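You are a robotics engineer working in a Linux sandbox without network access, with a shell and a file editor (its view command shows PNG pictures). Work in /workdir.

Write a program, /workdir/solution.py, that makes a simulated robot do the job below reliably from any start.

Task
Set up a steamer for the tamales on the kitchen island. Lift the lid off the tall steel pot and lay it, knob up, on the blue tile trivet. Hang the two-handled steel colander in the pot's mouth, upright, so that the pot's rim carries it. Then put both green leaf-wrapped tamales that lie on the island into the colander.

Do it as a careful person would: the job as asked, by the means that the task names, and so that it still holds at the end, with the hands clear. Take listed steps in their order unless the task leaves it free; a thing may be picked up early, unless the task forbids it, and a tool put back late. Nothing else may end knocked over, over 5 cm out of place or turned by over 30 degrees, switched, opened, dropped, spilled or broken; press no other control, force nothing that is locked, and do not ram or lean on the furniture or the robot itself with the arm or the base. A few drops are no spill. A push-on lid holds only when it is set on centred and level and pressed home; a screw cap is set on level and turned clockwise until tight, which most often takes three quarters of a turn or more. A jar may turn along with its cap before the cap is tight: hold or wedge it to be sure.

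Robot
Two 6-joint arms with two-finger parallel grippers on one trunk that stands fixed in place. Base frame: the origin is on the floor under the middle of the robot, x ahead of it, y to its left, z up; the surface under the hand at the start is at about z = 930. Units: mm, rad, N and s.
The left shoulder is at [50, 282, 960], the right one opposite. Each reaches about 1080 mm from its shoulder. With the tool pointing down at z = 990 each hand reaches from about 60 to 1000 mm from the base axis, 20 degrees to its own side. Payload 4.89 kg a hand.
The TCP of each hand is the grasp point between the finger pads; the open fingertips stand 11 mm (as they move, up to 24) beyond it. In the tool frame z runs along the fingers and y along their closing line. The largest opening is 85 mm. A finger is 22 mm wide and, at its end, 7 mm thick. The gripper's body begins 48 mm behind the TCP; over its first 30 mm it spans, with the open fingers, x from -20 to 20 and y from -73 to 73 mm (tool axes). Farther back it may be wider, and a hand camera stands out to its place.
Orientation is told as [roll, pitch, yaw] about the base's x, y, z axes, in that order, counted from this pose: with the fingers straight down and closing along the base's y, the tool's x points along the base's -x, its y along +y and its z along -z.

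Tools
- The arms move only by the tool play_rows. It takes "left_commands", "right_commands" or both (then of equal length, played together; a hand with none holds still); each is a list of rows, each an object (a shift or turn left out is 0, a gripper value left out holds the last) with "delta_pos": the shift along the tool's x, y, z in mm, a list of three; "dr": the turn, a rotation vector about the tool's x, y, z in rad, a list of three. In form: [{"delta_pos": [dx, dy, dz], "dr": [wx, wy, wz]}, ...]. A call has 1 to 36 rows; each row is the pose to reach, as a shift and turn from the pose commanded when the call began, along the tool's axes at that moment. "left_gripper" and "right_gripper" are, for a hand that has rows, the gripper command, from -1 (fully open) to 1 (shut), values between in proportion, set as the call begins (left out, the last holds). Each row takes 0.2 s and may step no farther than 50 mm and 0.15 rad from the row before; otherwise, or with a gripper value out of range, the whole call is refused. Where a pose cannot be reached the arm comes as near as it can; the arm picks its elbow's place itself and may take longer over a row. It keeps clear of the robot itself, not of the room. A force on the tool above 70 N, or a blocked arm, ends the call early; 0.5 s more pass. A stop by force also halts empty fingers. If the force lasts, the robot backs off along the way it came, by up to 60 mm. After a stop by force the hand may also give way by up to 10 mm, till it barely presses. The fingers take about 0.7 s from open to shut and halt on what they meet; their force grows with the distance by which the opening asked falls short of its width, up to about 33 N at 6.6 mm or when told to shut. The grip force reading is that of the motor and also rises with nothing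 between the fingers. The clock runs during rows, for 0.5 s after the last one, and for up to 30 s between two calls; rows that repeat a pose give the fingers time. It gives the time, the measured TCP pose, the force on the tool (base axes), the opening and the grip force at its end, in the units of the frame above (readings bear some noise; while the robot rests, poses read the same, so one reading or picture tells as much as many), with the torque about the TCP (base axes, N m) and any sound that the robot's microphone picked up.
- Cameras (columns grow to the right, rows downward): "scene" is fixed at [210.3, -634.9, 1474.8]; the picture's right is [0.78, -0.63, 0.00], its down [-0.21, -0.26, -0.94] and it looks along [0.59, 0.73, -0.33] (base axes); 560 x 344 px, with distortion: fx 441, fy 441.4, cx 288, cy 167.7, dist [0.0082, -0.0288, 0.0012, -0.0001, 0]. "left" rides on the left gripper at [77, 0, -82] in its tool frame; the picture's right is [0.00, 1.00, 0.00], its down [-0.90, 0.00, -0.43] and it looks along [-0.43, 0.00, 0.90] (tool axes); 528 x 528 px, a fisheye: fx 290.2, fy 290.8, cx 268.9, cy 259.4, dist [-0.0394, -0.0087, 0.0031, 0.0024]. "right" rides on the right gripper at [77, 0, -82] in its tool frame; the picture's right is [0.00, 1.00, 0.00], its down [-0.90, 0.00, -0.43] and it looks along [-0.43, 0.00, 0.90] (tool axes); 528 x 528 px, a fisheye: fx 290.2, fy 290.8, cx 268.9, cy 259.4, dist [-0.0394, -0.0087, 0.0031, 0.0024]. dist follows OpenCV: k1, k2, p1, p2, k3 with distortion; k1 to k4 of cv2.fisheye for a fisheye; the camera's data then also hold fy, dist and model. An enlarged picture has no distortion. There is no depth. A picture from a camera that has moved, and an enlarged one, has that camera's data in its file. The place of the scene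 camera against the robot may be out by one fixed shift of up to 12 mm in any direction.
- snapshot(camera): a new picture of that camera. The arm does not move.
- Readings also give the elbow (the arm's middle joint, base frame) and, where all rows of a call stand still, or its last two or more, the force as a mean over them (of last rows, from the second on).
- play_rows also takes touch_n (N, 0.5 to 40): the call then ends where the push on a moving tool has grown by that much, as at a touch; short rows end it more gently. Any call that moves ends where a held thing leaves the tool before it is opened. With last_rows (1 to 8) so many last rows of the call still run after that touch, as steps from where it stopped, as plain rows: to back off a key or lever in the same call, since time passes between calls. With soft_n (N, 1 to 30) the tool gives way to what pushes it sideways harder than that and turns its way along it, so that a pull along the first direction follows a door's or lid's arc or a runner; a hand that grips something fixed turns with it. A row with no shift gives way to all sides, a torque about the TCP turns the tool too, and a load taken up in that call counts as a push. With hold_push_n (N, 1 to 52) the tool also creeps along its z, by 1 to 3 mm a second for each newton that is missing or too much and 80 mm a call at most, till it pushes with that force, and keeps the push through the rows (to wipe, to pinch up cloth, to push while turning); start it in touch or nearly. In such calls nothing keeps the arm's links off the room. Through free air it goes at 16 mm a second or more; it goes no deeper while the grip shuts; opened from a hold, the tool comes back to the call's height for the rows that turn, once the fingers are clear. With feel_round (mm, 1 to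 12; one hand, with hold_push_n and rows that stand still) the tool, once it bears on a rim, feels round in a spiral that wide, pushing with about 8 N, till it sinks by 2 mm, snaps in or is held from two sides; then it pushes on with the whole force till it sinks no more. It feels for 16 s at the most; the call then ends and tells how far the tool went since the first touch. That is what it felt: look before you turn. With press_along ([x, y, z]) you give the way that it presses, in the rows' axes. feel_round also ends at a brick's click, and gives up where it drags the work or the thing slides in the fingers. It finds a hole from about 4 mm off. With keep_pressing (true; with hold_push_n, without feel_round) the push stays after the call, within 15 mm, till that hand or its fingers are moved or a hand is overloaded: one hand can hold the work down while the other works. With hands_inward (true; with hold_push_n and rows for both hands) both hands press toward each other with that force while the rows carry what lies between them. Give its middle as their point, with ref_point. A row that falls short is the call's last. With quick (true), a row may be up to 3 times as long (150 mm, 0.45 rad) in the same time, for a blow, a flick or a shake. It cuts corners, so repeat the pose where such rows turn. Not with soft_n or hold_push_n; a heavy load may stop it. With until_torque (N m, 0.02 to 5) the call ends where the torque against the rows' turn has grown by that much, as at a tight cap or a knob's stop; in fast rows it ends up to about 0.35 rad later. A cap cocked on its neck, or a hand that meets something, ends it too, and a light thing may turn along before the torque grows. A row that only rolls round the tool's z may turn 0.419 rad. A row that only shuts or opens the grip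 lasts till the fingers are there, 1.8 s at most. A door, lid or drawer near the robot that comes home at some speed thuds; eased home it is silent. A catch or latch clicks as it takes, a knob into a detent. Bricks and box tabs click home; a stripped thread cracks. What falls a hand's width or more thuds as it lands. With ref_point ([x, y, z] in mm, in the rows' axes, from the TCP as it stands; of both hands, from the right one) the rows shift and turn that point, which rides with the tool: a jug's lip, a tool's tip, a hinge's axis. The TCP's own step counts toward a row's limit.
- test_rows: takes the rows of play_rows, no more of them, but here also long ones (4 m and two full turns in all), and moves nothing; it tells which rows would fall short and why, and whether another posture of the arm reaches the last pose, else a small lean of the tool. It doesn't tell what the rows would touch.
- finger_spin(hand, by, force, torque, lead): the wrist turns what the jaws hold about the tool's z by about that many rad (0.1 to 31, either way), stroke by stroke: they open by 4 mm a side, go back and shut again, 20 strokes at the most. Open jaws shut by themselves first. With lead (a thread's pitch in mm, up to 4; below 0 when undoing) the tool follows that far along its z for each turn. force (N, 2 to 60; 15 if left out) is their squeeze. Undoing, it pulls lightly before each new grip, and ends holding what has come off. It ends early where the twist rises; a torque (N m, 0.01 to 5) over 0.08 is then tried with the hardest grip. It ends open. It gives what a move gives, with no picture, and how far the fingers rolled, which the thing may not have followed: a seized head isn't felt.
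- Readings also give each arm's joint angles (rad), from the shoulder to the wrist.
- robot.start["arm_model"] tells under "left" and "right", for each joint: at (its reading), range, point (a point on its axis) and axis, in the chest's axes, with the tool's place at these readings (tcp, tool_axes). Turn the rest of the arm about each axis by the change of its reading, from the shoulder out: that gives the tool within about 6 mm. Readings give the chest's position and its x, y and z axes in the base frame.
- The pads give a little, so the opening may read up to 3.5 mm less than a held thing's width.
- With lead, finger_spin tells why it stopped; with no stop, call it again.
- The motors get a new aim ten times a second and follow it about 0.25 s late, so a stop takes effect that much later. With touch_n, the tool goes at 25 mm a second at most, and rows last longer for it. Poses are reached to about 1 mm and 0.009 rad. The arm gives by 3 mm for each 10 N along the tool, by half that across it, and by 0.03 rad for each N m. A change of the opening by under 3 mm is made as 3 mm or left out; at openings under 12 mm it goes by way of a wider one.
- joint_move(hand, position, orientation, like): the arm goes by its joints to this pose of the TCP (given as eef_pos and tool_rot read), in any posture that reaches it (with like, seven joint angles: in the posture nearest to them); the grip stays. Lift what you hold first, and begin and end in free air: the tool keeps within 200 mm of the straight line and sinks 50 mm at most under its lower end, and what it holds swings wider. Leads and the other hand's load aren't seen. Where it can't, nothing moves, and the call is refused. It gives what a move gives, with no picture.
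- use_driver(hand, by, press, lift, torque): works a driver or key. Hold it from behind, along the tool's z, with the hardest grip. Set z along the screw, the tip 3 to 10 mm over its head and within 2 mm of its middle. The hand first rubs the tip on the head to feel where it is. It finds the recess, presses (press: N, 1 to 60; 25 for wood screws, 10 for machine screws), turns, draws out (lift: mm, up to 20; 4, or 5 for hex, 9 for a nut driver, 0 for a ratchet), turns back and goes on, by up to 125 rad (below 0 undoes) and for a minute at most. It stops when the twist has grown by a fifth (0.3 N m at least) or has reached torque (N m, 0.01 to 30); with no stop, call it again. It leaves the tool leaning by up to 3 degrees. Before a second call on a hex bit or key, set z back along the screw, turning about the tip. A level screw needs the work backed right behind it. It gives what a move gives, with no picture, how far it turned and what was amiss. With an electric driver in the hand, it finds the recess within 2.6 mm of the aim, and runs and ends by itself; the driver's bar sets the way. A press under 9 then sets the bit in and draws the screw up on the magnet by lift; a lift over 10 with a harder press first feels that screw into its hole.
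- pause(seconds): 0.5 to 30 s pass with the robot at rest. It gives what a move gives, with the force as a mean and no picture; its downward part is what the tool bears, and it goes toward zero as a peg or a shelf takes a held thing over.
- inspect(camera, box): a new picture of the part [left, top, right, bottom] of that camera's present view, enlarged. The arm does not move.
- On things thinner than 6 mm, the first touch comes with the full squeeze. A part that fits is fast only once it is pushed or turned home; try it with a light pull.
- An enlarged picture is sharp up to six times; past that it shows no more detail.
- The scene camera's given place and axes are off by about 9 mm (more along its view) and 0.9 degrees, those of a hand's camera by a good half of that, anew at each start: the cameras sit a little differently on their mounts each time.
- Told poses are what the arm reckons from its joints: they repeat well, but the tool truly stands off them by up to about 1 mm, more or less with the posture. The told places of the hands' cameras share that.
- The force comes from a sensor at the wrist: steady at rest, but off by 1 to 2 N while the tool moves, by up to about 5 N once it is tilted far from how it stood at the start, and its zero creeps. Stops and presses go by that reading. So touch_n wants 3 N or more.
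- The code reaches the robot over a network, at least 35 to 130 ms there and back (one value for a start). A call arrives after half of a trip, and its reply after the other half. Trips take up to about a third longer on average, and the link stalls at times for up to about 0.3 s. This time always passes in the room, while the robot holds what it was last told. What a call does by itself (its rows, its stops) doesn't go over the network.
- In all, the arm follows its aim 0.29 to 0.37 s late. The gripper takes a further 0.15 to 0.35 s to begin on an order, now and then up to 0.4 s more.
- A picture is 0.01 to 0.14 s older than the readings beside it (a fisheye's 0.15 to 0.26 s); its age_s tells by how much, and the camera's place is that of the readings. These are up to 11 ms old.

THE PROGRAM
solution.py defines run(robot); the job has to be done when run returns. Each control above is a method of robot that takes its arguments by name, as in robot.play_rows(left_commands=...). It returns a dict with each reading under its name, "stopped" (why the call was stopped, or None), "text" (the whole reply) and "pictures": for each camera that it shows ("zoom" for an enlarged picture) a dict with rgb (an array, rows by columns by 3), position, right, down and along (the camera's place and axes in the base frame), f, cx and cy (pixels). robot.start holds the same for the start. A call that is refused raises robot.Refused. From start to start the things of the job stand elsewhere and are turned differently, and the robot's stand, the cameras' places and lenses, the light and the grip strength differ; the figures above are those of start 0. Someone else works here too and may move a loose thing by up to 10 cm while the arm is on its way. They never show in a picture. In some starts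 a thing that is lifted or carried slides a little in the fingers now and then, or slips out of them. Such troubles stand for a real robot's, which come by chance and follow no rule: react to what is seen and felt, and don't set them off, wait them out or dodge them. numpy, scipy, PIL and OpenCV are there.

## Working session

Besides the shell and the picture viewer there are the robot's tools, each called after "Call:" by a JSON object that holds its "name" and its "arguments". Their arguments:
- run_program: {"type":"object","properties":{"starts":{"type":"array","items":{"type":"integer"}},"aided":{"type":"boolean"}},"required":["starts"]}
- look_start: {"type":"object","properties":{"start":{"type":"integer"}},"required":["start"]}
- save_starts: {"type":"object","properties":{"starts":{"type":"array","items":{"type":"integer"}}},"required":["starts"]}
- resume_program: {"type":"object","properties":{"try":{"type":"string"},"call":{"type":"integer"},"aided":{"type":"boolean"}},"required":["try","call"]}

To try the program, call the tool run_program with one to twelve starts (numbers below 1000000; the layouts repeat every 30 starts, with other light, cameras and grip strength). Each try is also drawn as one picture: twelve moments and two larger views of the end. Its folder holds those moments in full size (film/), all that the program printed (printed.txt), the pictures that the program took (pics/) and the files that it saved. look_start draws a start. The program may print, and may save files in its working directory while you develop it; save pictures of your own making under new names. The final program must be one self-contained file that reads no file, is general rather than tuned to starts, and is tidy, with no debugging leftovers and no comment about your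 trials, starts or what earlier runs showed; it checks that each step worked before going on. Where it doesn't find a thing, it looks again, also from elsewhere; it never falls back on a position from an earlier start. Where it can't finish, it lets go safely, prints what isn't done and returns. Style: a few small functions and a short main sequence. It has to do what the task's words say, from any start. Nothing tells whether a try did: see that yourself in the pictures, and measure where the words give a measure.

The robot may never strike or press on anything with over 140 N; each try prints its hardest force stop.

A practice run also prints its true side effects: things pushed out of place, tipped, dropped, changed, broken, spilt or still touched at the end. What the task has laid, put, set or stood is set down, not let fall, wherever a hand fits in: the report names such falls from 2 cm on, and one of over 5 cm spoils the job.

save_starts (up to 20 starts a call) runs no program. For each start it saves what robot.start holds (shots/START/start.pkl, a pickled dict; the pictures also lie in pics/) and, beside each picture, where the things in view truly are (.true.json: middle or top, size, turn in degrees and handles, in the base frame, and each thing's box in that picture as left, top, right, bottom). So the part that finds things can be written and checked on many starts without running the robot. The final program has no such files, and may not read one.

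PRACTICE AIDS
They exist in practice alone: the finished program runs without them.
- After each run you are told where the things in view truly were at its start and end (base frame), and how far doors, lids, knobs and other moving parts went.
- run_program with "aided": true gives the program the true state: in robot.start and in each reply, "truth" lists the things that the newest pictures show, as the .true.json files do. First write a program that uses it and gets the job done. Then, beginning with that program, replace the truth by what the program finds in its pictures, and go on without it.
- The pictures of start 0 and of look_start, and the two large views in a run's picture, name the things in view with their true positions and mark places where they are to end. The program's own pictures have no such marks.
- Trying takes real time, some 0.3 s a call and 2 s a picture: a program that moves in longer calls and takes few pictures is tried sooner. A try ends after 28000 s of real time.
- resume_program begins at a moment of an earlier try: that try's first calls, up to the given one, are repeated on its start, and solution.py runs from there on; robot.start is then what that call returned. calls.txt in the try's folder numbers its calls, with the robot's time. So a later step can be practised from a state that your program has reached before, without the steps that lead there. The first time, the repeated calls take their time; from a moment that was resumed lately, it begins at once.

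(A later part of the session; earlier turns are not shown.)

```bash
cd /workdir; wc -l dev/p_*.py; cat dev/p_0head.py dev/p_1arm.py
```

```text
   94 dev/p_0head.py
  128 dev/p_1arm.py
  199 dev/p_2plan.py
  114 dev/p_3move.py
  215 dev/p_4see.py
  318 dev/p_5job.py
 1068 total
"""Set up a steamer: lid onto the trivet, colander into the pot, both tamales into the colander.

Lengths are in mm, angles in rad. A pose is a pair (place, axes) in the base frame.
"""
from collections import Counter, namedtuple
from contextlib import suppress
from copy import copy
from itertools import chain, combinations

import cv2
import numpy as np
from scipy.optimize import least_squares
from scipy.spatial.transform import Rotation

TABLE = 930.0
UP = np.array([0.0, 0.0, 1.0])
DOWN = np.diag([-1.0, 1.0, -1.0])
OPEN = 85.0
SIDE = {"left": 1.0, "right": -1.0}
OTHER = {"left": "right", "right": "left"}

# A thing is placed by the middle of its knob (lid), of its rim (pot, colander) or of its body.
Thing = namedtuple("Thing", "kind at axes")
STANDS = {"pot": 172.0, "lid": 48.0, "colander": 125.0, "tamal": 14.0, "trivet": 8.0, "block": 20.0}
LID_OVER_POT, COLANDER_OVER_POT = 42.0, 48.0
SECTIONS = {
    "pot": [(0, -170), (104, -170), (104, -27), (138, -27), (104, -27), (104, 0), (109, 0)],
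    "lid": [(110, -42), (60, -27), (10, -20), (18, 6), (0, 6)],
    "colander": [(0, -101), (51, -101), (74, -88), (91, -68), (102, -48), (107, -28), (111, 0), (118, 0),
                 (118, -8), (148, -8)],
    "tamal": [(41, -14), (41, 14), (0, 14)],
    "trivet": [(120, 0), (0, 0)],
    "block": [(62, -20), (62, 20), (0, 20)],
}
STRETCH = {"tamal": 32.0}


class Stuck(Exception):
    """A step can't go on as planned."""


# ---------------------------------------------------------------- geometry

def unit(v):
    return v / np.maximum(np.linalg.norm(v, axis=-1, keepdims=True), 1e-9)


def dot(a, b):
    return (a * b).sum(-1)


def apply(axes, v):
    return (axes @ np.asarray(v, float)[..., None])[..., 0]


def heading(angle):
    return np.stack([np.cos(angle), np.sin(angle), np.zeros_like(angle)], -1)


def euler(order, *angles):
    """Rotations about the moving axes named in `order`, for whole arrays of angles."""
    a = np.stack(np.broadcast_arrays(*angles), -1).astype(float)
    return Rotation.from_euler(order, a.reshape(-1, len(order))).as_matrix().reshape(a.shape[:-1] + (3, 3))


def leaning(toward, lean, spin=0.0, roll=0.0):
    """Tool axes with the fingers leaning toward a heading; with no spin the camera is on the upper side."""
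    return euler("ZYZ", toward, -np.asarray(lean), np.pi + np.asarray(spin)) @ euler("X", roll) @ DOWN


def grid(*values):
    return [g.ravel() for g in np.meshgrid(*values, indexing="ij")]


def degrees(start, stop, step):
    return np.radians(np.arange(start, stop + 1e-6, step))


def gap(a, b):
    return float(np.linalg.norm((a - b)[:2]))


def yaw(thing):
    return float(np.arctan2(thing.axes[1, 0], thing.axes[0, 0]))


def tilt(thing):
    return float(np.arccos(np.clip(thing.axes[2, 2], -1, 1)))


def level(thing, z):
    return Thing(thing.kind, np.r_[thing.at[:2], z], euler("Z", yaw(thing)))


# ---------------------------------------------------------------- the arms' reach and clearance

BASE = np.array([60.0, 420.0, 960.0])
UPPER, FORE, OFFSET, WRIST, HAND = 425.0, 392.0, 134.0, 100.0, 242.0
LOW = np.array([-2.96, -1.65, 0.03, -1.15, 0.3, -3.054])
HIGH = np.array([2.96, 1.95, 2.6, 4.76, 2.84, 3.054])


def joints_for(hand, p, R):
    """Joint angles (elbow up) for tool poses, and the reach that is to spare. The right arm mirrors the left."""
    mirror = np.array([1.0, SIDE[hand], 1.0])
    x, z = R[..., 0] * mirror, R[..., 2] * mirror
    wrist = p * mirror - HAND * z - BASE
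    aside = np.arcsin(np.minimum(OFFSET / np.hypot(wrist[..., 0], wrist[..., 1]), 1))
    plane = np.arctan2(wrist[..., 1], wrist[..., 0]) + aside
    ahead, across = heading(plane), heading(plane + np.pi / 2)
    link = unit(np.cross(z, across))
    out, high = dot(wrist - WRIST * link, ahead), (wrist - WRIST * link)[..., 2]
    span = np.hypot(out, high)
    bend = np.arccos(np.clip((span ** 2 - UPPER ** 2 - FORE ** 2) / (2 * UPPER * FORE), -1, 1))
    swing = np.arctan2(out, high) - np.arctan2(FORE * np.sin(bend), UPPER + FORE * np.cos(bend))
    pitch = swing + bend + np.arctan2(link[..., 2], dot(link, ahead))
    side = np.arccos(np.clip(-dot(z, across), -1, 1))
    spin = np.arctan2(-dot(x, np.cross(link, z)), -dot(x, link))
    return np.stack([-plane, swing, bend, pitch, side, spin], -1), UPPER + FORE - span


def posture(hand, q):
    """The tool's pose at joint angles, and the corners of the arm from the shoulder to the wrist."""
    mirror = np.array([1.0, SIDE[hand], 1.0])
    plane, swing, bend, pitch, side, spin = np.moveaxis(q, -1, 0)
    across = heading(np.pi / 2 - plane)
    elbow = BASE + UPPER * euler("ZY", -plane, swing)[..., 2]
    end = elbow + FORE * euler("ZY", -plane, swing + bend)[..., 2]
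    frame = euler("ZY", -plane, swing + bend - pitch)
    R = frame @ euler("XZ", side - np.pi / 2, spin) @ DOWN
    knuckle, link = end - OFFSET * across, frame[..., 0]
    corners = [BASE - 138 * across, elbow - 138 * across, elbow, end, end + 15 * across,
               knuckle, knuckle - 20 * link, knuckle + WRIST * link]
    p = corners[-1] + HAND * R[..., 2]
    return p * mirror, mirror[:, None] * R * mirror, np.stack(corners, -2) * mirror


def reach_heading(hand, at):
    """The heading from an arm's shoulder to a place."""
    return np.arctan2(at[1] - SIDE[hand] * BASE[1], at[0] - BASE[0])


def fingertip(opening):
    return 24.0 - 13.0 * (opening / OPEN) ** 2


def finger_balls(opening):
    """Balls (x, y, z, radius in the tool's frame) that cover both fingers."""
    y, z = opening / 2, fingertip(opening)
    root, knee = np.array([0, y + 14, z - 45, 17]), np.array([0, 52 + 0.12 * opening, -72 - 0.2 * opening, 16])
    one = np.array([(6, y + 4, z - 4, 5), (-6, y + 4, z - 4, 5), (0, y + 5, z - 20, 11), root, (root + knee) / 2, knee])
    return np.vstack([one, one * [1, -1, 1, 1]])


BODY_BALLS = np.array([(0, 0, -70, 24), (0, 22, -80, 22), (0, -22, -80, 22), (84, 0, -102, 25), (55, 0, -117, 10)]
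                      + [(0, 0, z, 40) for z in range(-115, -280, -26)]
                      + [(-47, y, z, 11) for y in (-7, 7) for z in (-88, -104, -120)], float)
LINK_BALLS = [(0, t, 60) for t in (0.45, 0.6, 0.75, 0.9)] + [(1, t, 64) for t in (0, 0.5, 1)] \
    + [(2, t, 58) for t in np.arange(0.14, 1, 0.14)] + [(k, t, 50) for k in (4, 6) for t in (0, 0.5, 1)]


def placed(balls, p, R):
    """Balls that ride with a pose, in the frame in which that pose is given."""
    centres = p[..., None, :] + balls[:, :3] @ np.swapaxes(R, -1, -2)
    return np.concatenate([centres, np.broadcast_to(balls[:, 3:], centres.shape[:-1] + (1,))], -1)


def arm_balls(hand, q):
    p, R, corners = posture(hand, q)
    first, part, radius = (np.array(v) for v in zip(*LINK_BALLS))
    centres = corners[..., first, :] * (1 - part[:, None]) + corners[..., first + 1, :] * part[:, None]
    links = np.concatenate([centres, np.broadcast_to(radius[:, None], centres.shape[:-1] + (1,))], -1)
    return np.concatenate([links, placed(BODY_BALLS, p, R)], -2)


def lookout(hand):
    """Where a hand waits, out of the other's way and with the island in view."""
    return np.array([480.0, 400.0 * SIDE[hand], 1400.0]), leaning(-0.6 * SIDE[hand], 0.95)


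def apart(balls, others):
    """How far balls keep outside of the distance at which the robot stops for its own other arm."""
    least = np.full(balls.shape[:-2], np.inf)
    for other in others:
        least = np.minimum(least, (np.linalg.norm(balls[..., :3] - other[:3], axis=-1) - balls[..., 3] - other[3]).min(-1))
    return least - 42


def distance_map(section):
    sheet = np.ones((800, 400), np.uint8)
    cv2.polylines(sheet, [np.array(section, np.int32) + np.array([0, 400], np.int32)], False, 0)
    return cv2.distanceTransform(sheet, cv2.DIST_L2, cv2.DIST_MASK_PRECISE)


DISTANCE = {kind: distance_map(section) for kind, section in SECTIONS.items()}


def clearance(balls, things):
    """The least distance from balls to things, each taken as its section turned about its axis and stretched."""
    least = np.full(balls.shape[:-2], 200.0)
    for thing in things:
        v = (balls[..., :3] - thing.at) @ thing.axes
        rows = np.clip(v[..., 2] + 400.5, 0, 799).astype(int)
        along = np.maximum(np.abs(v[..., 0]) - STRETCH.get(thing.kind, 0), 0)
        cols = np.minimum(np.hypot(along, v[..., 1]) + 0.5, 399).astype(int)
        least = np.minimum(least, (DISTANCE[thing.kind][rows, cols] - balls[..., 3]).min(-1))
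    return least


def room(hand, p, R, opening, things):
    """The least margin of paths (poses along the last axis) to the reach, the joints' ends and the things."""
    q, spare = joints_for(hand, p, R)
    margin = np.minimum(spare - 3, 300 * (np.minimum(q - LOW, HIGH - q).min(-1) - 0.03)).min(-1)
    margin[np.abs(np.diff(q, axis=-2)).max((-1, -2)) > 1.5] = -100
    ok = margin > 0
    arm, fingers = arm_balls(hand, q[ok]), placed(finger_balls(opening), p[ok], R[ok])
    free = np.minimum(clearance(np.concatenate([arm, fingers], -2), things) - 2,
                      (arm[..., 2] - arm[..., 3]).min(-1) - TABLE - 5)
    margin[ok] = np.minimum(margin[ok], free.min(-1))
    return margin
```

```bash
cd /workdir; cat dev/p_2plan.py dev/p_3move.py
```

```text
# ---------------------------------------------------------------- grips, resting places and plans

# Grips are tool poses in a thing's frame. Ways are a thing's poses from the way in to where it rests.
Grips = namedtuple("Grips", "at axes cost")
Ways = namedtuple("Ways", "at axes cost")
Plan = namedtuple("Plan", "score hand thing take put")
# Openings to go in with and to let go with; the widths that a good grip reads;
# how far above its place a touch still counts as setting the thing down.
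Handling = namedtuple("Handling", "enter release widths short")
HANDLING = {"lid": Handling(75.0, 62.0, (30, 42), 32.0),
            "colander": Handling(44.0, 34.0, (2, 12), 40.0),
            "tamal": Handling(OPEN, 80.0, (54, 76), 40.0)}


def hoop(radius, z, size, n=16):
    return np.c_[radius * heading(np.arange(n) * 2 * np.pi / n) + z * UP, np.full(n, size)]


LOAD = {"lid": hoop(102, -39, 9),
        "colander": np.vstack([hoop(140, -6, 10), hoop(88, -52, 14), hoop(52, -117, 8)]),
        "tamal": np.array([(x, y, 0, 14) for x in (-51, 0, 51) for y in (-21, 21)], float)}


def lid_grips():
    toward, lean = grid(degrees(0, 350, 10), degrees(30, 72, 6))
    axes = leaning(toward, lean)
    return Grips(1.5 * UP - 8 * axes[..., 2], axes, 5 * lean)


def colander_grips():
    """Across the wall, clear of the handles, so deep that the flange lies behind the pads."""
    toward, spin, skew = grid(np.r_[degrees(40, 140, 10), degrees(220, 320, 10)], [-np.pi / 2, np.pi / 2],
                              degrees(0, 20, 10))
    axes = leaning(toward, np.radians(16), spin) @ euler("Y", -skew)
    return Grips(20 * axes[..., 2] - 113 * heading(toward) - UP, axes, 25 * skew)


def tamal_grips():
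    """Across the middle, with the fingertips down at the table. A little askew, the pads' edges get a firmer hold."""
    lean, skew, roll = grid(degrees(-10, 62, 6), degrees(-7.5, 7.5, 7.5), degrees(-8, 8, 4))
    axes = euler("ZX", skew, roll) @ leaning(0, lean)
    high = fingertip(66) * np.cos(lean) + 11 * np.abs(np.sin(lean)) + 42 * np.abs(np.sin(roll)) - STANDS["tamal"]
    back = np.minimum(high / np.cos(lean), 10)[:, None] * axes[..., 2] * [1, 1, 0]
    return Grips(high[:, None] * UP - back, axes, 70 * np.abs(roll) + 8 * (abs(skew) < 0.01) + 3 * np.abs(lean - 0.3))


GRIPS = {"lid": lid_grips(), "colander": colander_grips(), "tamal": tamal_grips()}
ENOUGH = 12.0
WAY_IN = np.array([1.0, 0.65, 0.3, 0.0])


def ways_to(at, axes, entry, cost, tip=0.0):
    """Straight ways from `at + entry` to `at`; `tip` is a rotation vector that the thing loses on the way."""
    tips = WAY_IN[:, None] * (tip + np.zeros_like(entry))[:, None]
    tipped = Rotation.from_rotvec(tips.reshape(-1, 3)).as_matrix().reshape(tips.shape + (3,))
    return Ways(np.reshape(at, (-1, 1, 3)) + WAY_IN[:, None] * entry[:, None], tipped @ axes[:, None], cost)


def onto(at, yaws):
    return ways_to(at, euler("Z", yaws), np.tile(50 * UP, (len(yaws), 1)), np.zeros(len(yaws)))


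def onto_trivet(trivet):
    return onto(trivet.at + STANDS["lid"] * UP, degrees(0, 350, 10))


def into_pot(pot):
    """Straight down; or, where the pot is far, from nearer by and foot first."""
    spin, back, cant = grid(degrees(0, 350, 10), [0, 25, 50], degrees(0, 4, 4))
    entry = (110 - 0.1 * back)[:, None] * UP - back[:, None] * [1, 0, 0]
    return ways_to(pot.at + COLANDER_OVER_POT * UP, euler("YZ", -cant, spin), entry, 0.08 * back + 90 * cant,
                   np.radians(0.3 * back)[:, None] * [0, -1, 0])


def into_colander(colander, inside):
    """Onto the bowl's floor or the tamal that lies there; a little short of that where the arm can't get so deep."""
    spin, slope, bank, short, ahead, back = grid(degrees(-75, 75, 15), degrees(-20, 30, 10), degrees(-20, 20, 10),
                                                 np.arange(0, 37, 6), [-30, -15, 0, 10], [0, 40, 55, 70])
    depth = 72 - 26 * inside - short
    at = colander.at - depth[:, None] * UP + ahead[:, None] * heading(spin)
    entry = (depth + 38)[:, None] * UP - back[:, None] * heading(spin)
    cost = 0.7 * short + 15 * np.abs(slope) + 20 * np.abs(bank) + 0.4 * np.abs(ahead) + 0.05 * back
    return ways_to(at, euler("ZYX", spin, slope, bank), entry, cost)


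def paths(p, R, shifts):
    """Poses shifted step by step, with the steps along the last axis."""
    p = np.stack([p + shift for shift in shifts], -2)
    return p, np.broadcast_to(R[..., None, :, :], p.shape + (3,)).copy()


def take_paths(thing, grips):
    """The tool's stand-off, a pose nearer by, the grip and the first lift."""
    p, R = thing.at + apply(thing.axes, grips.at), thing.axes @ grips.axes
    off = 15 * UP - 55 * R[..., 2]
    return paths(p, R, [off, 0.65 * off, 0, 30 * UP - [10, 0, 0]])


def put_paths(at, axes, grips):
    """The tool's poses for each grip along each way, and last the pose that it draws back to."""
    p, R = at + apply(axes, grips.at[:, None, None]), axes @ grips.axes[:, None, None]
    out = p[..., -1:, :] - 65 * R[..., -1:, :, 2] - [8, 0, 0]
    return np.concatenate([p, out], -2), np.concatenate([R, R[..., -1:, :, :]], -3)


def plan_move(hand, thing, grips, ways, things):
    """The best plan for one hand to take a thing by one of the grips and set it down by one of the ways.

    A single grip is one that the hand has already.
    """
    handling, held = HANDLING[thing.kind], len(grips.cost) == 1
    take = take_paths(thing, grips)
    joints = joints_for(hand, *take)[0]
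    waiting = arm_balls(OTHER[hand], joints_for(OTHER[hand], *lookout(OTHER[hand]))[0])
    free = np.minimum(room(hand, *take, handling.enter, things), apart(arm_balls(hand, joints), waiting).min(-1))
    free = np.full(1, ENOUGH) if held else np.minimum(free, ENOUGH)
    keep = np.argsort(grips.cost - free)[:30]
    keep = keep[free[keep] > 0]
    grips, plan = Grips(*(v[keep] for v in grips)), Plan(-np.inf, hand, thing, None, None)
    sample = np.unique(np.geomspace(1, len(ways.cost), 10 ** 6 if held else 20000).astype(int)) - 1
    for some in np.array_split(np.argsort(ways.cost)[sample], len(sample) // 150 + 1):
        at, axes, cost = (v[some] for v in ways)
        if not len(keep) or plan.score > (free[keep] - grips.cost).max() - cost[0] - 1:
            break
        p, R = put_paths(at, axes, grips)
        margin = np.minimum(free[keep, None], room(hand, p, R, handling.release, things))
        margin = np.minimum(margin, clearance(placed(LOAD[thing.kind], at[:, :2], axes[:, :2]), things).min(-1))
        swing = np.abs(joints_for(hand, p[:, :, 0], R[:, :, 0])[0] - joints[keep, None, -1]).max(-1)
        score = margin - grips.cost[:, None] - cost - swing - 8 * np.maximum(swing - (0 if held else 2), 0)
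        score[margin <= 0] = -np.inf
        g, k = np.unravel_index(score.argmax(), score.shape)
        if score[g, k] > plan.score:
            plan = Plan(score[g, k], hand, thing, list(zip(take[0][keep[g]], take[1][keep[g]])), list(zip(p[g, k], R[g, k])))
    return plan


def either_way(thing):
    return [thing, thing._replace(axes=thing.axes * [-1, -1, 1])] if thing.kind == "tamal" else [thing]


def best_plan(thing, ways, things, setbacks):
    """The best plan of either hand. After setbacks other grips get a chance, and so does the other hand."""
    grips, tries = GRIPS[thing.kind], sum(setbacks.values())
    grips = grips._replace(cost=grips.cost + 3 * tries * np.random.default_rng(tries).random(len(grips.cost)))
    plans = (plan_move(hand, end, grips, ways, things) for hand in SIDE for end in either_way(thing))
    return max(plans, key=lambda plan: plan.score - 5 * setbacks[plan.hand] ** 2)


def plan_turning(tamal, things):
    """A hand and a path for its shut fingers that push a tamal round by one end, to where it is easier to grip."""
    options = []
    for start, side, turn in zip(*grid(yaw(tamal) + np.array([0, np.pi]), [-1, 1], degrees(20, 80, 15))):
        pivot, sweep = tamal.at - 80 * heading(start), start + side * np.linspace(0.22, -turn, 8)
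        after = Thing("tamal", pivot + 80 * heading(sweep[-1]), euler("Z", sweep[-1]))
        if after.at[1] < min(tamal.at[1], -230) or clearance(placed(LOAD["tamal"], after.at, after.axes), things) < 15:
            continue
        tips = pivot + 130 * heading(sweep) + 46 * side * heading(sweep + np.pi / 2)
        tips = np.vstack([tips[0] + 45 * UP, tips, tips[-2] + 45 * UP])
        for hand in SIDE:
            toward, lean = grid(reach_heading(hand, tamal.at) + degrees(-40, 40, 10), degrees(18, 60, 6))
            R = np.repeat(leaning(toward, lean)[:, None], len(tips), 1)
            p = tips - fingertip(0) * R[..., 2] + (11 * np.sin(lean) - 10)[:, None, None] * UP
            margin = np.minimum(room(hand, p, R, 0.0, things), ENOUGH)
            k = np.argmax(margin - lean)
            if margin[k] > 0:
                ease = max(room(hand, *take_paths(end, GRIPS["tamal"]), OPEN, things).max() for end in either_way(after))
                options.append((min(ease, 30) + 0.3 * margin[k] - 5 * turn - 15 * lean[k], hand, list(zip(p[k], R[k]))))
    if not options:
        raise Stuck("no arm reaches the tamal")
    return max(options, key=lambda option: option[0])[1:]


def route(hand, start, goal, riding, things, other_arm):
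    """Poses along a path through the joints that arches over the things, and swerves where that isn't enough."""
    a, b = joints_for(hand, *start)[0], joints_for(hand, *goal)[0]
    arch = np.stack(grid(*[[0, 0.06, 0.13, 0.22, 0.33, 0.46]] * 2))[..., None] * [0, -1, 0, -1, 0, 0]
    chance = np.random.default_rng(0)
    best, least = None, np.inf
    for swerve in np.r_[0, np.repeat([0.08, 0.16, 0.3], 4)]:
        out, back = arch + swerve * chance.normal(size=arch.shape)
        corners = np.broadcast_arrays(a, a + out, b + back, b)
        q = np.concatenate([np.linspace(u, v, n, axis=1) for u, v, n in zip(corners, corners[1:], (12, 40, 12))], 1)
        p, R, _ = posture(hand, q)
        balls = np.concatenate([arm_balls(hand, q), placed(riding, p, R)], -2)
        free = np.minimum(clearance(balls, things), (balls[..., 2] - balls[..., 3]).min(-1) - TABLE)
        free = np.minimum(free, apart(balls, other_arm))
        cost = (np.maximum(55 - free, 0) ** 2).mean(-1) + 100 * (np.linalg.norm(out, axis=-1) + np.linalg.norm(back, axis=-1))
        ends = min(free[0, 0], free[0, -1])
        cost += 200 * np.maximum(min(ends, 15) - free.min(-1), 0)
        cost[(free.min(-1) < min(4, ends - 2)) | ((q < LOW) | (q > HIGH)).any((1, 2))] = np.inf
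        if cost.min() < least:
            best, least = list(zip(p[cost.argmin()], R[cost.argmin()])), cost.min()
        if least < 1200:
            break
    if best is None:
        raise Stuck(f"no free way for the {hand} arm")
    return best


# ---------------------------------------------------------------- moving the arms

def turn_between(a, b):
    return Rotation.from_matrix(b @ a.T).as_rotvec()


def pace(poses, mm):
    """Evenly spaced poses along a path, at most `mm` apart (and turning in proportion)."""
    turns = [turn_between(a[1], b[1]) for a, b in zip(poses, poses[1:])]
    steps = [max(np.linalg.norm(b[0] - a[0]) / mm, np.linalg.norm(turn) / min(0.13, mm / 250), 1e-6)
             for a, b, turn in zip(poses, poses[1:], turns)]
    marks = np.r_[0, np.cumsum(steps)]
    paced = []
    for s in np.interp(np.linspace(0, marks[-1], int(marks[-1]) + 2)[1:], marks, np.arange(len(marks))):
        k = min(int(s), len(turns) - 1)
        paced.append((poses[k][0] + (s - k) * (poses[k + 1][0] - poses[k][0]),
                      Rotation.from_rotvec((s - k) * turns[k]).as_matrix() @ poses[k][1]))
    return paced


class Arm:
    """One arm, with its latest readings and what it holds."""

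    def __init__(self, robot, hand):
        self.robot, self.hand, self.readings = robot, hand, robot.start
        self.load, self.asked = None, OPEN

    def read(self, name):
        return self.readings[f"{self.hand}_{name}"]

    def pose(self):
        return np.array(self.read("eef_pos"), float), Rotation.from_euler("xyz", self.read("tool_rot")).as_matrix() @ DOWN

    def balls(self):
        arm = arm_balls(self.hand, joints_for(self.hand, *self.pose())[0])
        return np.vstack([arm, placed(finger_balls(self.read("width")), *self.pose())])

    def rest(self, seconds):
        self.readings = self.robot.pause(seconds=seconds)

    def play(self, poses, opening=None, **options):
        """Play the poses as rows; returns why that was stopped, or None."""
        if opening is not None:
            self.asked = opening
            options[f"{self.hand}_gripper"] = 1 - 2 * opening / OPEN
        for first in range(0, len(poses), 36):
            p, R = self.pose()
            rows = [{"delta_pos": ((at - p) @ R).tolist(), "dr": (turn_between(R, axes) @ R).tolist()}
                    for at, axes in poses[first:first + 36]]
            try:
                self.readings = self.robot.play_rows(**{f"{self.hand}_commands": rows}, **options)
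            except self.robot.Refused as refusal:
                return f"refused ({refusal})"
            if self.readings["stopped"]:
                return self.readings["stopped"]
        return None

    def follow(self, poses, mm=40.0, opening=None, **options):
        return self.play(pace([self.pose()] + list(poses), mm), opening, **options)

    def go(self, poses, mm=40.0, opening=None, **options):
        """Follow a path that has to be free."""
        stopped = self.follow(poses, mm, opening, **options)
        if stopped or np.linalg.norm(self.pose()[0] - poses[-1][0]) > 10:
            raise Stuck(f"The {self.hand} arm did not get there: {stopped or 'it fell short'}")

    def grip(self, opening):
        """Set the fingers and wait till they stand still."""
        self.play([self.pose()] * 4, opening)
        for _ in range(5):
            before = self.read("width")
            self.play([self.pose()])
            if abs(self.read("width") - before) < 0.5:
                break

    def pinch(self):
        """Grip something soft on the table, no harder than it needs.

        The fingertips brush the table as they shut and then ease off it, so that the jaws settle slowly:
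        after an abrupt halt they would drive on with the force meant for a rigid thing.
        """
        p, R = self.pose()
        for opening in (61.5, 58.0):
            self.go([(p - 5 * UP, R)], 5, OPEN)
            self.play([(p + rise * UP, R) for rise in np.r_[[-5] * 4, np.linspace(-5, 3, 13)]], opening)
            self.grip(opening)
            if self.read("finger_force") > 4.3:
                break

    def release(self, kind):
        self.grip(max(self.asked, HANDLING[kind].release))
        self.load = None

    def take_over(self, thing):
        """Note that a thing with this pose rides with the tool."""
        p, R = self.pose()
        self.load = Thing(thing.kind, (thing.at - p) @ R, R.T @ thing.axes)

    def carried(self):
        p, R = self.pose()
        return Thing(self.load.kind, p + R @ self.load.at, R @ self.load.axes)

    def grip_on_load(self):
        return Grips(-(self.load.at @ self.load.axes)[None], self.load.axes.T[None], np.zeros(1))

    def holds(self):
        least, most = HANDLING[self.load.kind].widths if self.load else (0, 0)
        return least < self.read("width") < most and self.read("finger_force") > 1.5

    def confirm_grip(self):
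        if not self.holds():
            raise Stuck(f"The {self.load.kind} is not in the {self.hand} hand")
```

```bash
cd /workdir; cat dev/p_5job.py
```

```text
# ---------------------------------------------------------------- keeping track of things

class Job:
    """The arms, their cameras and what is known of the things on the island."""

    def __init__(self, robot):
        self.robot = robot
        self.arms = {hand: Arm(robot, hand) for hand in SIDE}
        self.errors = {hand: np.zeros(6) for hand in SIDE}
        self.things, self.laid_in = {}, 0
        self.set_down, self.setbacks = Counter(), Counter()

    def others(self, name=None):
        return [thing for key, thing in self.things.items() if key != name]

    def travel(self, arm, goal, opening=None, name=None):
        """Bring a hand, and the thing `name` in it, through free air to a pose."""
        riding = finger_balls(max(arm.read("width"), opening or 0))
        if name:
            riding = np.vstack([riding, placed(LOAD[arm.load.kind], arm.load.at, arm.load.axes)])
        path = route(arm.hand, arm.pose(), goal, riding, self.others(name), self.arms[OTHER[arm.hand]].balls())
        arm.go(path, 28 if name else 45, opening)

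    def park(self, arm):
        if np.linalg.norm(arm.pose()[0] - lookout(arm.hand)[0]) > 10:
            self.travel(arm, lookout(arm.hand), OPEN)

    def snap(self, hand):
        """A hand camera's picture, once the arm is at rest."""
        self.arms[hand].rest(0.5)
        return self.robot.snapshot(camera=hand)["pictures"][hand]

    def look(self, *hands):
        balls = np.vstack([arm.balls() for arm in self.arms.values()])
        return [Sight(self.snap(hand), self.errors[hand], balls) for hand in hands]


def standing(kind):
    return TABLE + STANDS[kind]


def keep_or_find(sights, kind, known, heights):
    """A thing at about its known pose if it is seen there, else at the first of the heights at which it is found."""
    if known:
        known = known._replace(at=np.r_[known.at[:2], min(heights, key=lambda z: abs(z - known.at[2]))])
    for guess in chain([known] if known else [], chain.from_iterable(find(sights, kind, z) for z in heights)):
        thing = fit(sights, guess, [4, 4, 0], [0.04, 0.04, 0.02])
        if is_seen(sights, thing):
            return thing if tilt(thing) > 0.07 else level(thing, thing.at[2])
    return None


def settle(sights, known, found):
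    """Of a known pose and a newly found one, the known one stays unless the pictures clearly speak for the other."""
    return found if found and (not known or evidence(sights, found) > evidence(sights, known) + 0.23) else known


def recognise(job, sights):
    """Bring what is known of the things up to date; tells whether all of them are accounted for."""
    old, new, rim = job.things, {}, standing("pot")
    colander = old.get("colander")
    if colander and "pot" in old and gap(colander.at, old["pot"].at) < 120:
        hung = Thing("colander", old["pot"].at + COLANDER_OVER_POT * UP, euler("Z", yaw(colander)))
        colander = best_turn(sights, hung, TILTS)
    new["colander"] = keep_or_find(sights, "colander", colander, [standing("colander"), rim + COLANDER_OVER_POT])
    heights = [standing("lid") + 4, rim + LID_OVER_POT]
    if new["colander"] and new["colander"].at[2] > rim:
        heights = heights[:1]
    elif "pot" not in old:
        heights = heights[1:]
    new["lid"] = keep_or_find(sights, "lid", old.get("lid"), heights)
    covers = [thing for thing in new.values() if thing and thing.at[2] > rim]
    if covers:
        new["pot"] = level(covers[0], rim)._replace(kind="pot")
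    else:
        new["pot"] = next(iter(find(sights, "pot", rim, old["pot"].at if "pot" in old else None)), None)
    sights = [sight.past([thing for thing in new.values() if thing]) for sight in sights]
    for kind in ("trivet", "block"):
        new[kind] = settle(sights, old.get(kind), next(iter(find(sights, kind, standing(kind))), None))
    tamales = find(sights, "tamal", standing("tamal"))[:2]
    for k, tamal in enumerate(sorted(tamales, key=lambda thing: thing.at[0])):
        known = [level(thing, tamal.at[2]) for thing in old.values()
                 if thing.kind == "tamal" and gap(thing.at, tamal.at) < 40]
        new[f"tamal {k}"] = settle(sights, next(iter(known), None), tamal)
    job.things = {**{name: thing for name, thing in old.items() if thing.kind != "tamal"},
                  **{name: thing for name, thing in new.items() if thing}}
    job.laid_in = min(job.laid_in, 2 - len(tamales))
    return all(new[kind] for kind in ("pot", "lid", "colander", "trivet")) and len(tamales) + job.laid_in == 2


def survey(job):
    """Look over the island from the lookouts, and from elsewhere while something is missing."""
    for arm in job.arms.values():
        job.park(arm)
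    sights = job.look(*SIDE)
    for x, hand in [(x, hand) for x in (720.0, 480.0) for hand in ("right", "left")]:
        if recognise(job, sights):
            return
        with suppress(Stuck):
            job.travel(job.arms[hand], (np.array([x, 180 * SIDE[hand], 1380]), leaning(-0.6 * SIDE[hand], x / 900)))
            sights += job.look(hand)
        job.park(job.arms[hand])
    recognise(job, sights)


def get_bearings(job):
    """Calibrate both hand cameras on the way to the lookouts."""
    for hand, arm in job.arms.items():
        job.travel(arm, (np.array([520.0, 260 * SIDE[hand], 1290]), leaning(0, 0, SIDE[hand] * np.pi / 2)))
        pictures = [job.robot.start["pictures"][hand], job.snap(hand)]
        job.park(arm)
        job.errors[hand] = calibrate(pictures + [job.snap(hand)])


# ---------------------------------------------------------------- the steps

Step = namedtuple("Step", "words name target ways")


def look_closely(job, arm, name, expected, slack):
    """A thing's pose from a hand's camera close by; it has to lie within `slack` of where it is expected."""
    sights, kind = job.look(arm.hand), expected.kind
    found = [fit(sights, expected, [3, 3, 0], [0, 0, 0.04])] + find(sights, kind, expected.at[2], expected.at)
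    found = [thing for thing in found if is_seen(sights, thing, True)]
    if not found:
        raise Stuck(f"The {kind} is not to be seen where it was")
    seen = job.things[name] = max(found, key=lambda thing: evidence(sights, thing) - 0.002 * gap(thing.at, expected.at))
    turn = (yaw(seen) - yaw(expected) + np.pi / 2) % np.pi - np.pi / 2 if kind == "tamal" else 0.0
    if gap(seen.at, expected.at) + 100 * abs(turn) > slack:
        raise Stuck(f"The {kind} is not where it was")
    return Thing(kind, seen.at, euler("Z", turn) @ expected.axes)


def aim(plan, seen):
    """A plan's poses for taking a thing, carried over to where the thing is seen."""
    spin = seen.axes @ plan.thing.axes.T
    return [(seen.at + spin @ (p - plan.thing.at), spin @ R) for p, R in plan.take]


def take(job, name, plan):
    """Go to a thing, looking at it again as the hand comes closer, grip it and lift it."""
    arm, kind = job.arms[plan.hand], plan.thing.kind
    job.travel(arm, plan.take[0], HANDLING[kind].enter)
    seen = look_closely(job, arm, name, plan.thing, 30)
    arm.go(aim(plan, seen)[:2], 15)
    seen = look_closely(job, arm, name, seen, 14)
    _, near, grip, lifted = aim(plan, seen)
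    arm.go([near, grip], 4, touch_n=5)
    look_closely(job, arm, name, seen, 15)
    arm.take_over(seen)
    if kind == "tamal":
        arm.pinch()
    else:
        arm.grip(0.0)
    arm.confirm_grip()
    arm.go([lifted], 8)
    arm.confirm_grip()


def find_hanging(sights, held, grip):
    """The pose of a thing that is held by its rim and may have slid and swung down in the fingers."""
    poses = []
    for k in range(6):
        swing = Rotation.from_rotvec(0.13 * k * unit(np.cross(UP, held.at - grip))).as_matrix()
        guess = Thing(held.kind, grip + swing @ (held.at - grip) - 4 * k * UP, swing @ held.axes)
        poses.append(fit(sights, guess, [2, 2, 4], 0.04))
    return poses[np.argmax([evidence(sights, pose) - 0.03 * k for k, pose in enumerate(poses)])]


def look_at_load(job, arm, target):
    """Check with both cameras how the thing sits in the hand, and where the thing `target` stands that is to bear it."""
    sights = job.look(*SIDE)
    arm.confirm_grip()
    if arm.load.kind == "colander":
        arm.take_over(find_hanging(sights, arm.carried(), arm.pose()[0]))
    if target:
        sights, known = [sight.past([arm.carried()]) for sight in sights], job.things[target]
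        near = known if target == "trivet" else fit(sights, known, [3, 3, 0], 0)
        job.things[target] = settle(sights, near, next(iter(find(sights, target, known.at[2], known.at)), None))


def put(job, arm, step, above):
    """Carry the held thing to a pose above its place, check on both from there, and set it down."""
    handling = HANDLING[arm.load.kind]
    for _ in range(4):
        job.travel(arm, above, name=step.name)
        look_at_load(job, arm, step.target)
        ways = step.ways()
        plan = plan_move(arm.hand, arm.carried(), arm.grip_on_load(), ways, job.others(step.name))
        if plan.put is None:
            break
        above, *way, (p, R), (out, _) = plan.put
        if np.linalg.norm(above[0] - arm.pose()[0]) < 40 and np.linalg.norm(turn_between(arm.pose()[1], above[1])) < 0.35:
            arm.go([above], 15)
            arm.follow(way + [(p - 5 * UP, R)], 5, touch_n=5)
            if arm.carried().at[2] < ways.at[:, -1, 2].min() + handling.short:
                job.things[step.name] = arm.carried()
                job.set_down[step.name] += 1
                arm.release(arm.load.kind)
                return arm.go([(arm.pose()[0] + out - p, R)], 12)
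            arm.go([above], 10)
    raise Stuck(f"The {arm.load.kind} does not go down there")


def let_go(job, arm, name):
    """After trouble, put back what the hand still holds, open it and draw it back."""
    arm.rest(1.0)
    origin = job.things[name]
    if arm.holds():
        back = Step("", name, None, lambda: onto(origin.at, yaw(origin) + degrees(-30, 30, 10)))
        plan = plan_move(arm.hand, arm.carried(), arm.grip_on_load(), back.ways(), job.others(name))
        with suppress(Stuck):
            if plan.put:
                return put(job, arm, back, plan.put[0])
    p, R = arm.pose()
    if arm.holds():
        arm.follow([(p - (arm.carried().at[2] - standing(origin.kind)) * UP, R)], 5, touch_n=5)
    if arm.load:
        job.things[name] = arm.carried()
    arm.release(origin.kind)
    arm.follow([(arm.pose()[0] - 60 * R[..., 2], R)], 12)


def turn_round(job, name):
    """Push a tamal round that no hand can grip as it lies."""
    hand, (above, start, *sweep, away) = plan_turning(job.things[name], job.others(name))
    arm = job.arms[hand]
    job.travel(arm, above, 0.0)
    stopped = arm.follow([start], 5, touch_n=5) or arm.follow(sweep, 5, touch_n=8)
    p, R = arm.pose()
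    arm.go([(p + 45 * UP, R) if stopped else away], 10)


def stopover(job, step, score):
    """A step and its plan to a bare spot from which an arm gets the thing to its goal with a better score, or None."""
    thing, others = job.things[step.name], job.others(step.name)
    spots = np.stack(grid(np.arange(540, 720, 20.0), np.arange(-160, 240, 20.0), TABLE + 20, 0.0), -1)
    spot = spots[np.argmax(np.minimum(clearance(spots[:, None], others), 170) - 0.1 * np.hypot(*(spots[:, :2] - [600, 0]).T))]
    spot = np.r_[spot[:2], standing(thing.kind)]
    onward = max((plan_move(hand, Thing(thing.kind, spot, euler("Z", reach_heading(hand, spot))), GRIPS[thing.kind],
                            step.ways(), others) for hand in SIDE), key=lambda plan: plan.score)
    if onward.score > score + 8 and gap(spot, thing.at) > 40:
        turns = degrees(0, 350, 10)
        ways = onto(spot, yaw(onward.thing) + turns)._replace(cost=30 * np.abs(np.sin(turns)))
        plan = best_plan(thing, ways, others, job.setbacks)
        if plan.put:
            return Step("", step.name, None, lambda: ways), plan
    return None


def sees_tamal_inside(job, arm):
    """Whether a hand is over the colander and its camera shows leaf green in the bowl."""
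    bowl, sight = job.things["colander"].at, job.look(arm.hand)[0]
    green = read_off(sight.maps["green"] + sight.maps["yellow"], sight.pixels(bowl + ring(25, -55)[None])).mean()
    return gap(arm.pose()[0], bowl) < 170 and green > 0.25


def attempt(job, step):
    """Try a step, or one that leads up to it; after trouble the hand is left empty."""
    if not {step.name, step.target} <= set(job.things):
        raise Stuck(f"Something is missing to {step.words}")
    thing = job.things[step.name]
    plan = best_plan(thing, step.ways(), job.others(step.name), job.setbacks)
    step, plan = (plan.score < 0 and stopover(job, step, plan.score)) or (step, plan)
    if not plan.put and thing.kind == "tamal":
        return turn_round(job, step.name)
    if not plan.put:
        raise Stuck(f"No arm can {step.words}")
    arm = job.arms[plan.hand]
    try:
        take(job, step.name, plan)
        put(job, arm, step, plan.put[0])
        job.setbacks.clear()
    except Stuck as trouble:
        print(f"{trouble}.")
        job.setbacks[arm.hand] += 1
        let_go(job, arm, step.name)
    if step.target == "colander" and sees_tamal_inside(job, arm):
        job.laid_in += 1


def rests_on(job, name, base, height, most_tilt):
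    thing, base = job.things.get(name), job.things.get(base)
    return thing and base and np.linalg.norm(thing.at - base.at - height * UP) < 20 and tilt(thing) < most_tilt


def steps_left(job):
    """What is still to do, in its order.

    A colander that hangs askew is hung anew while it is empty. After a setback the other tamal gets its turn.
    """
    steps, loose = [], sum(thing.kind == "tamal" for thing in job.things.values())
    askew = 0.3 if job.laid_in else 0.07 + 0.04 * job.set_down["colander"]
    if not rests_on(job, "lid", "trivet", STANDS["lid"], 0.15):
        steps.append(Step("lay the lid on the trivet", "lid", "trivet", lambda: onto_trivet(job.things["trivet"])))
    if not rests_on(job, "colander", "pot", COLANDER_OVER_POT, askew):
        steps.append(Step("hang the colander in the pot", "colander", "pot", lambda: into_pot(job.things["pot"])))
    tamal = f"tamal {sum(job.setbacks.values()) % max(loose, 1)}"
    return steps + [Step("put a tamal into the colander", tamal, "colander",
                         lambda: into_colander(job.things["colander"], job.laid_in))] * (2 - job.laid_in)


def run(robot):
    job = Job(robot)
    with suppress(Stuck):
        get_bearings(job)
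    for rounds_left in range(25, -1, -1):
        try:
            survey(job)
            steps = steps_left(job)
            if not steps or not rounds_left or sum(job.setbacks.values()) > 6:
                break
            attempt(job, steps[0])
        except Stuck as trouble:
            print(f"{trouble}.")
            job.setbacks["both"] += 1
    for step in steps_left(job):
        print("Not done:", step.words)
```

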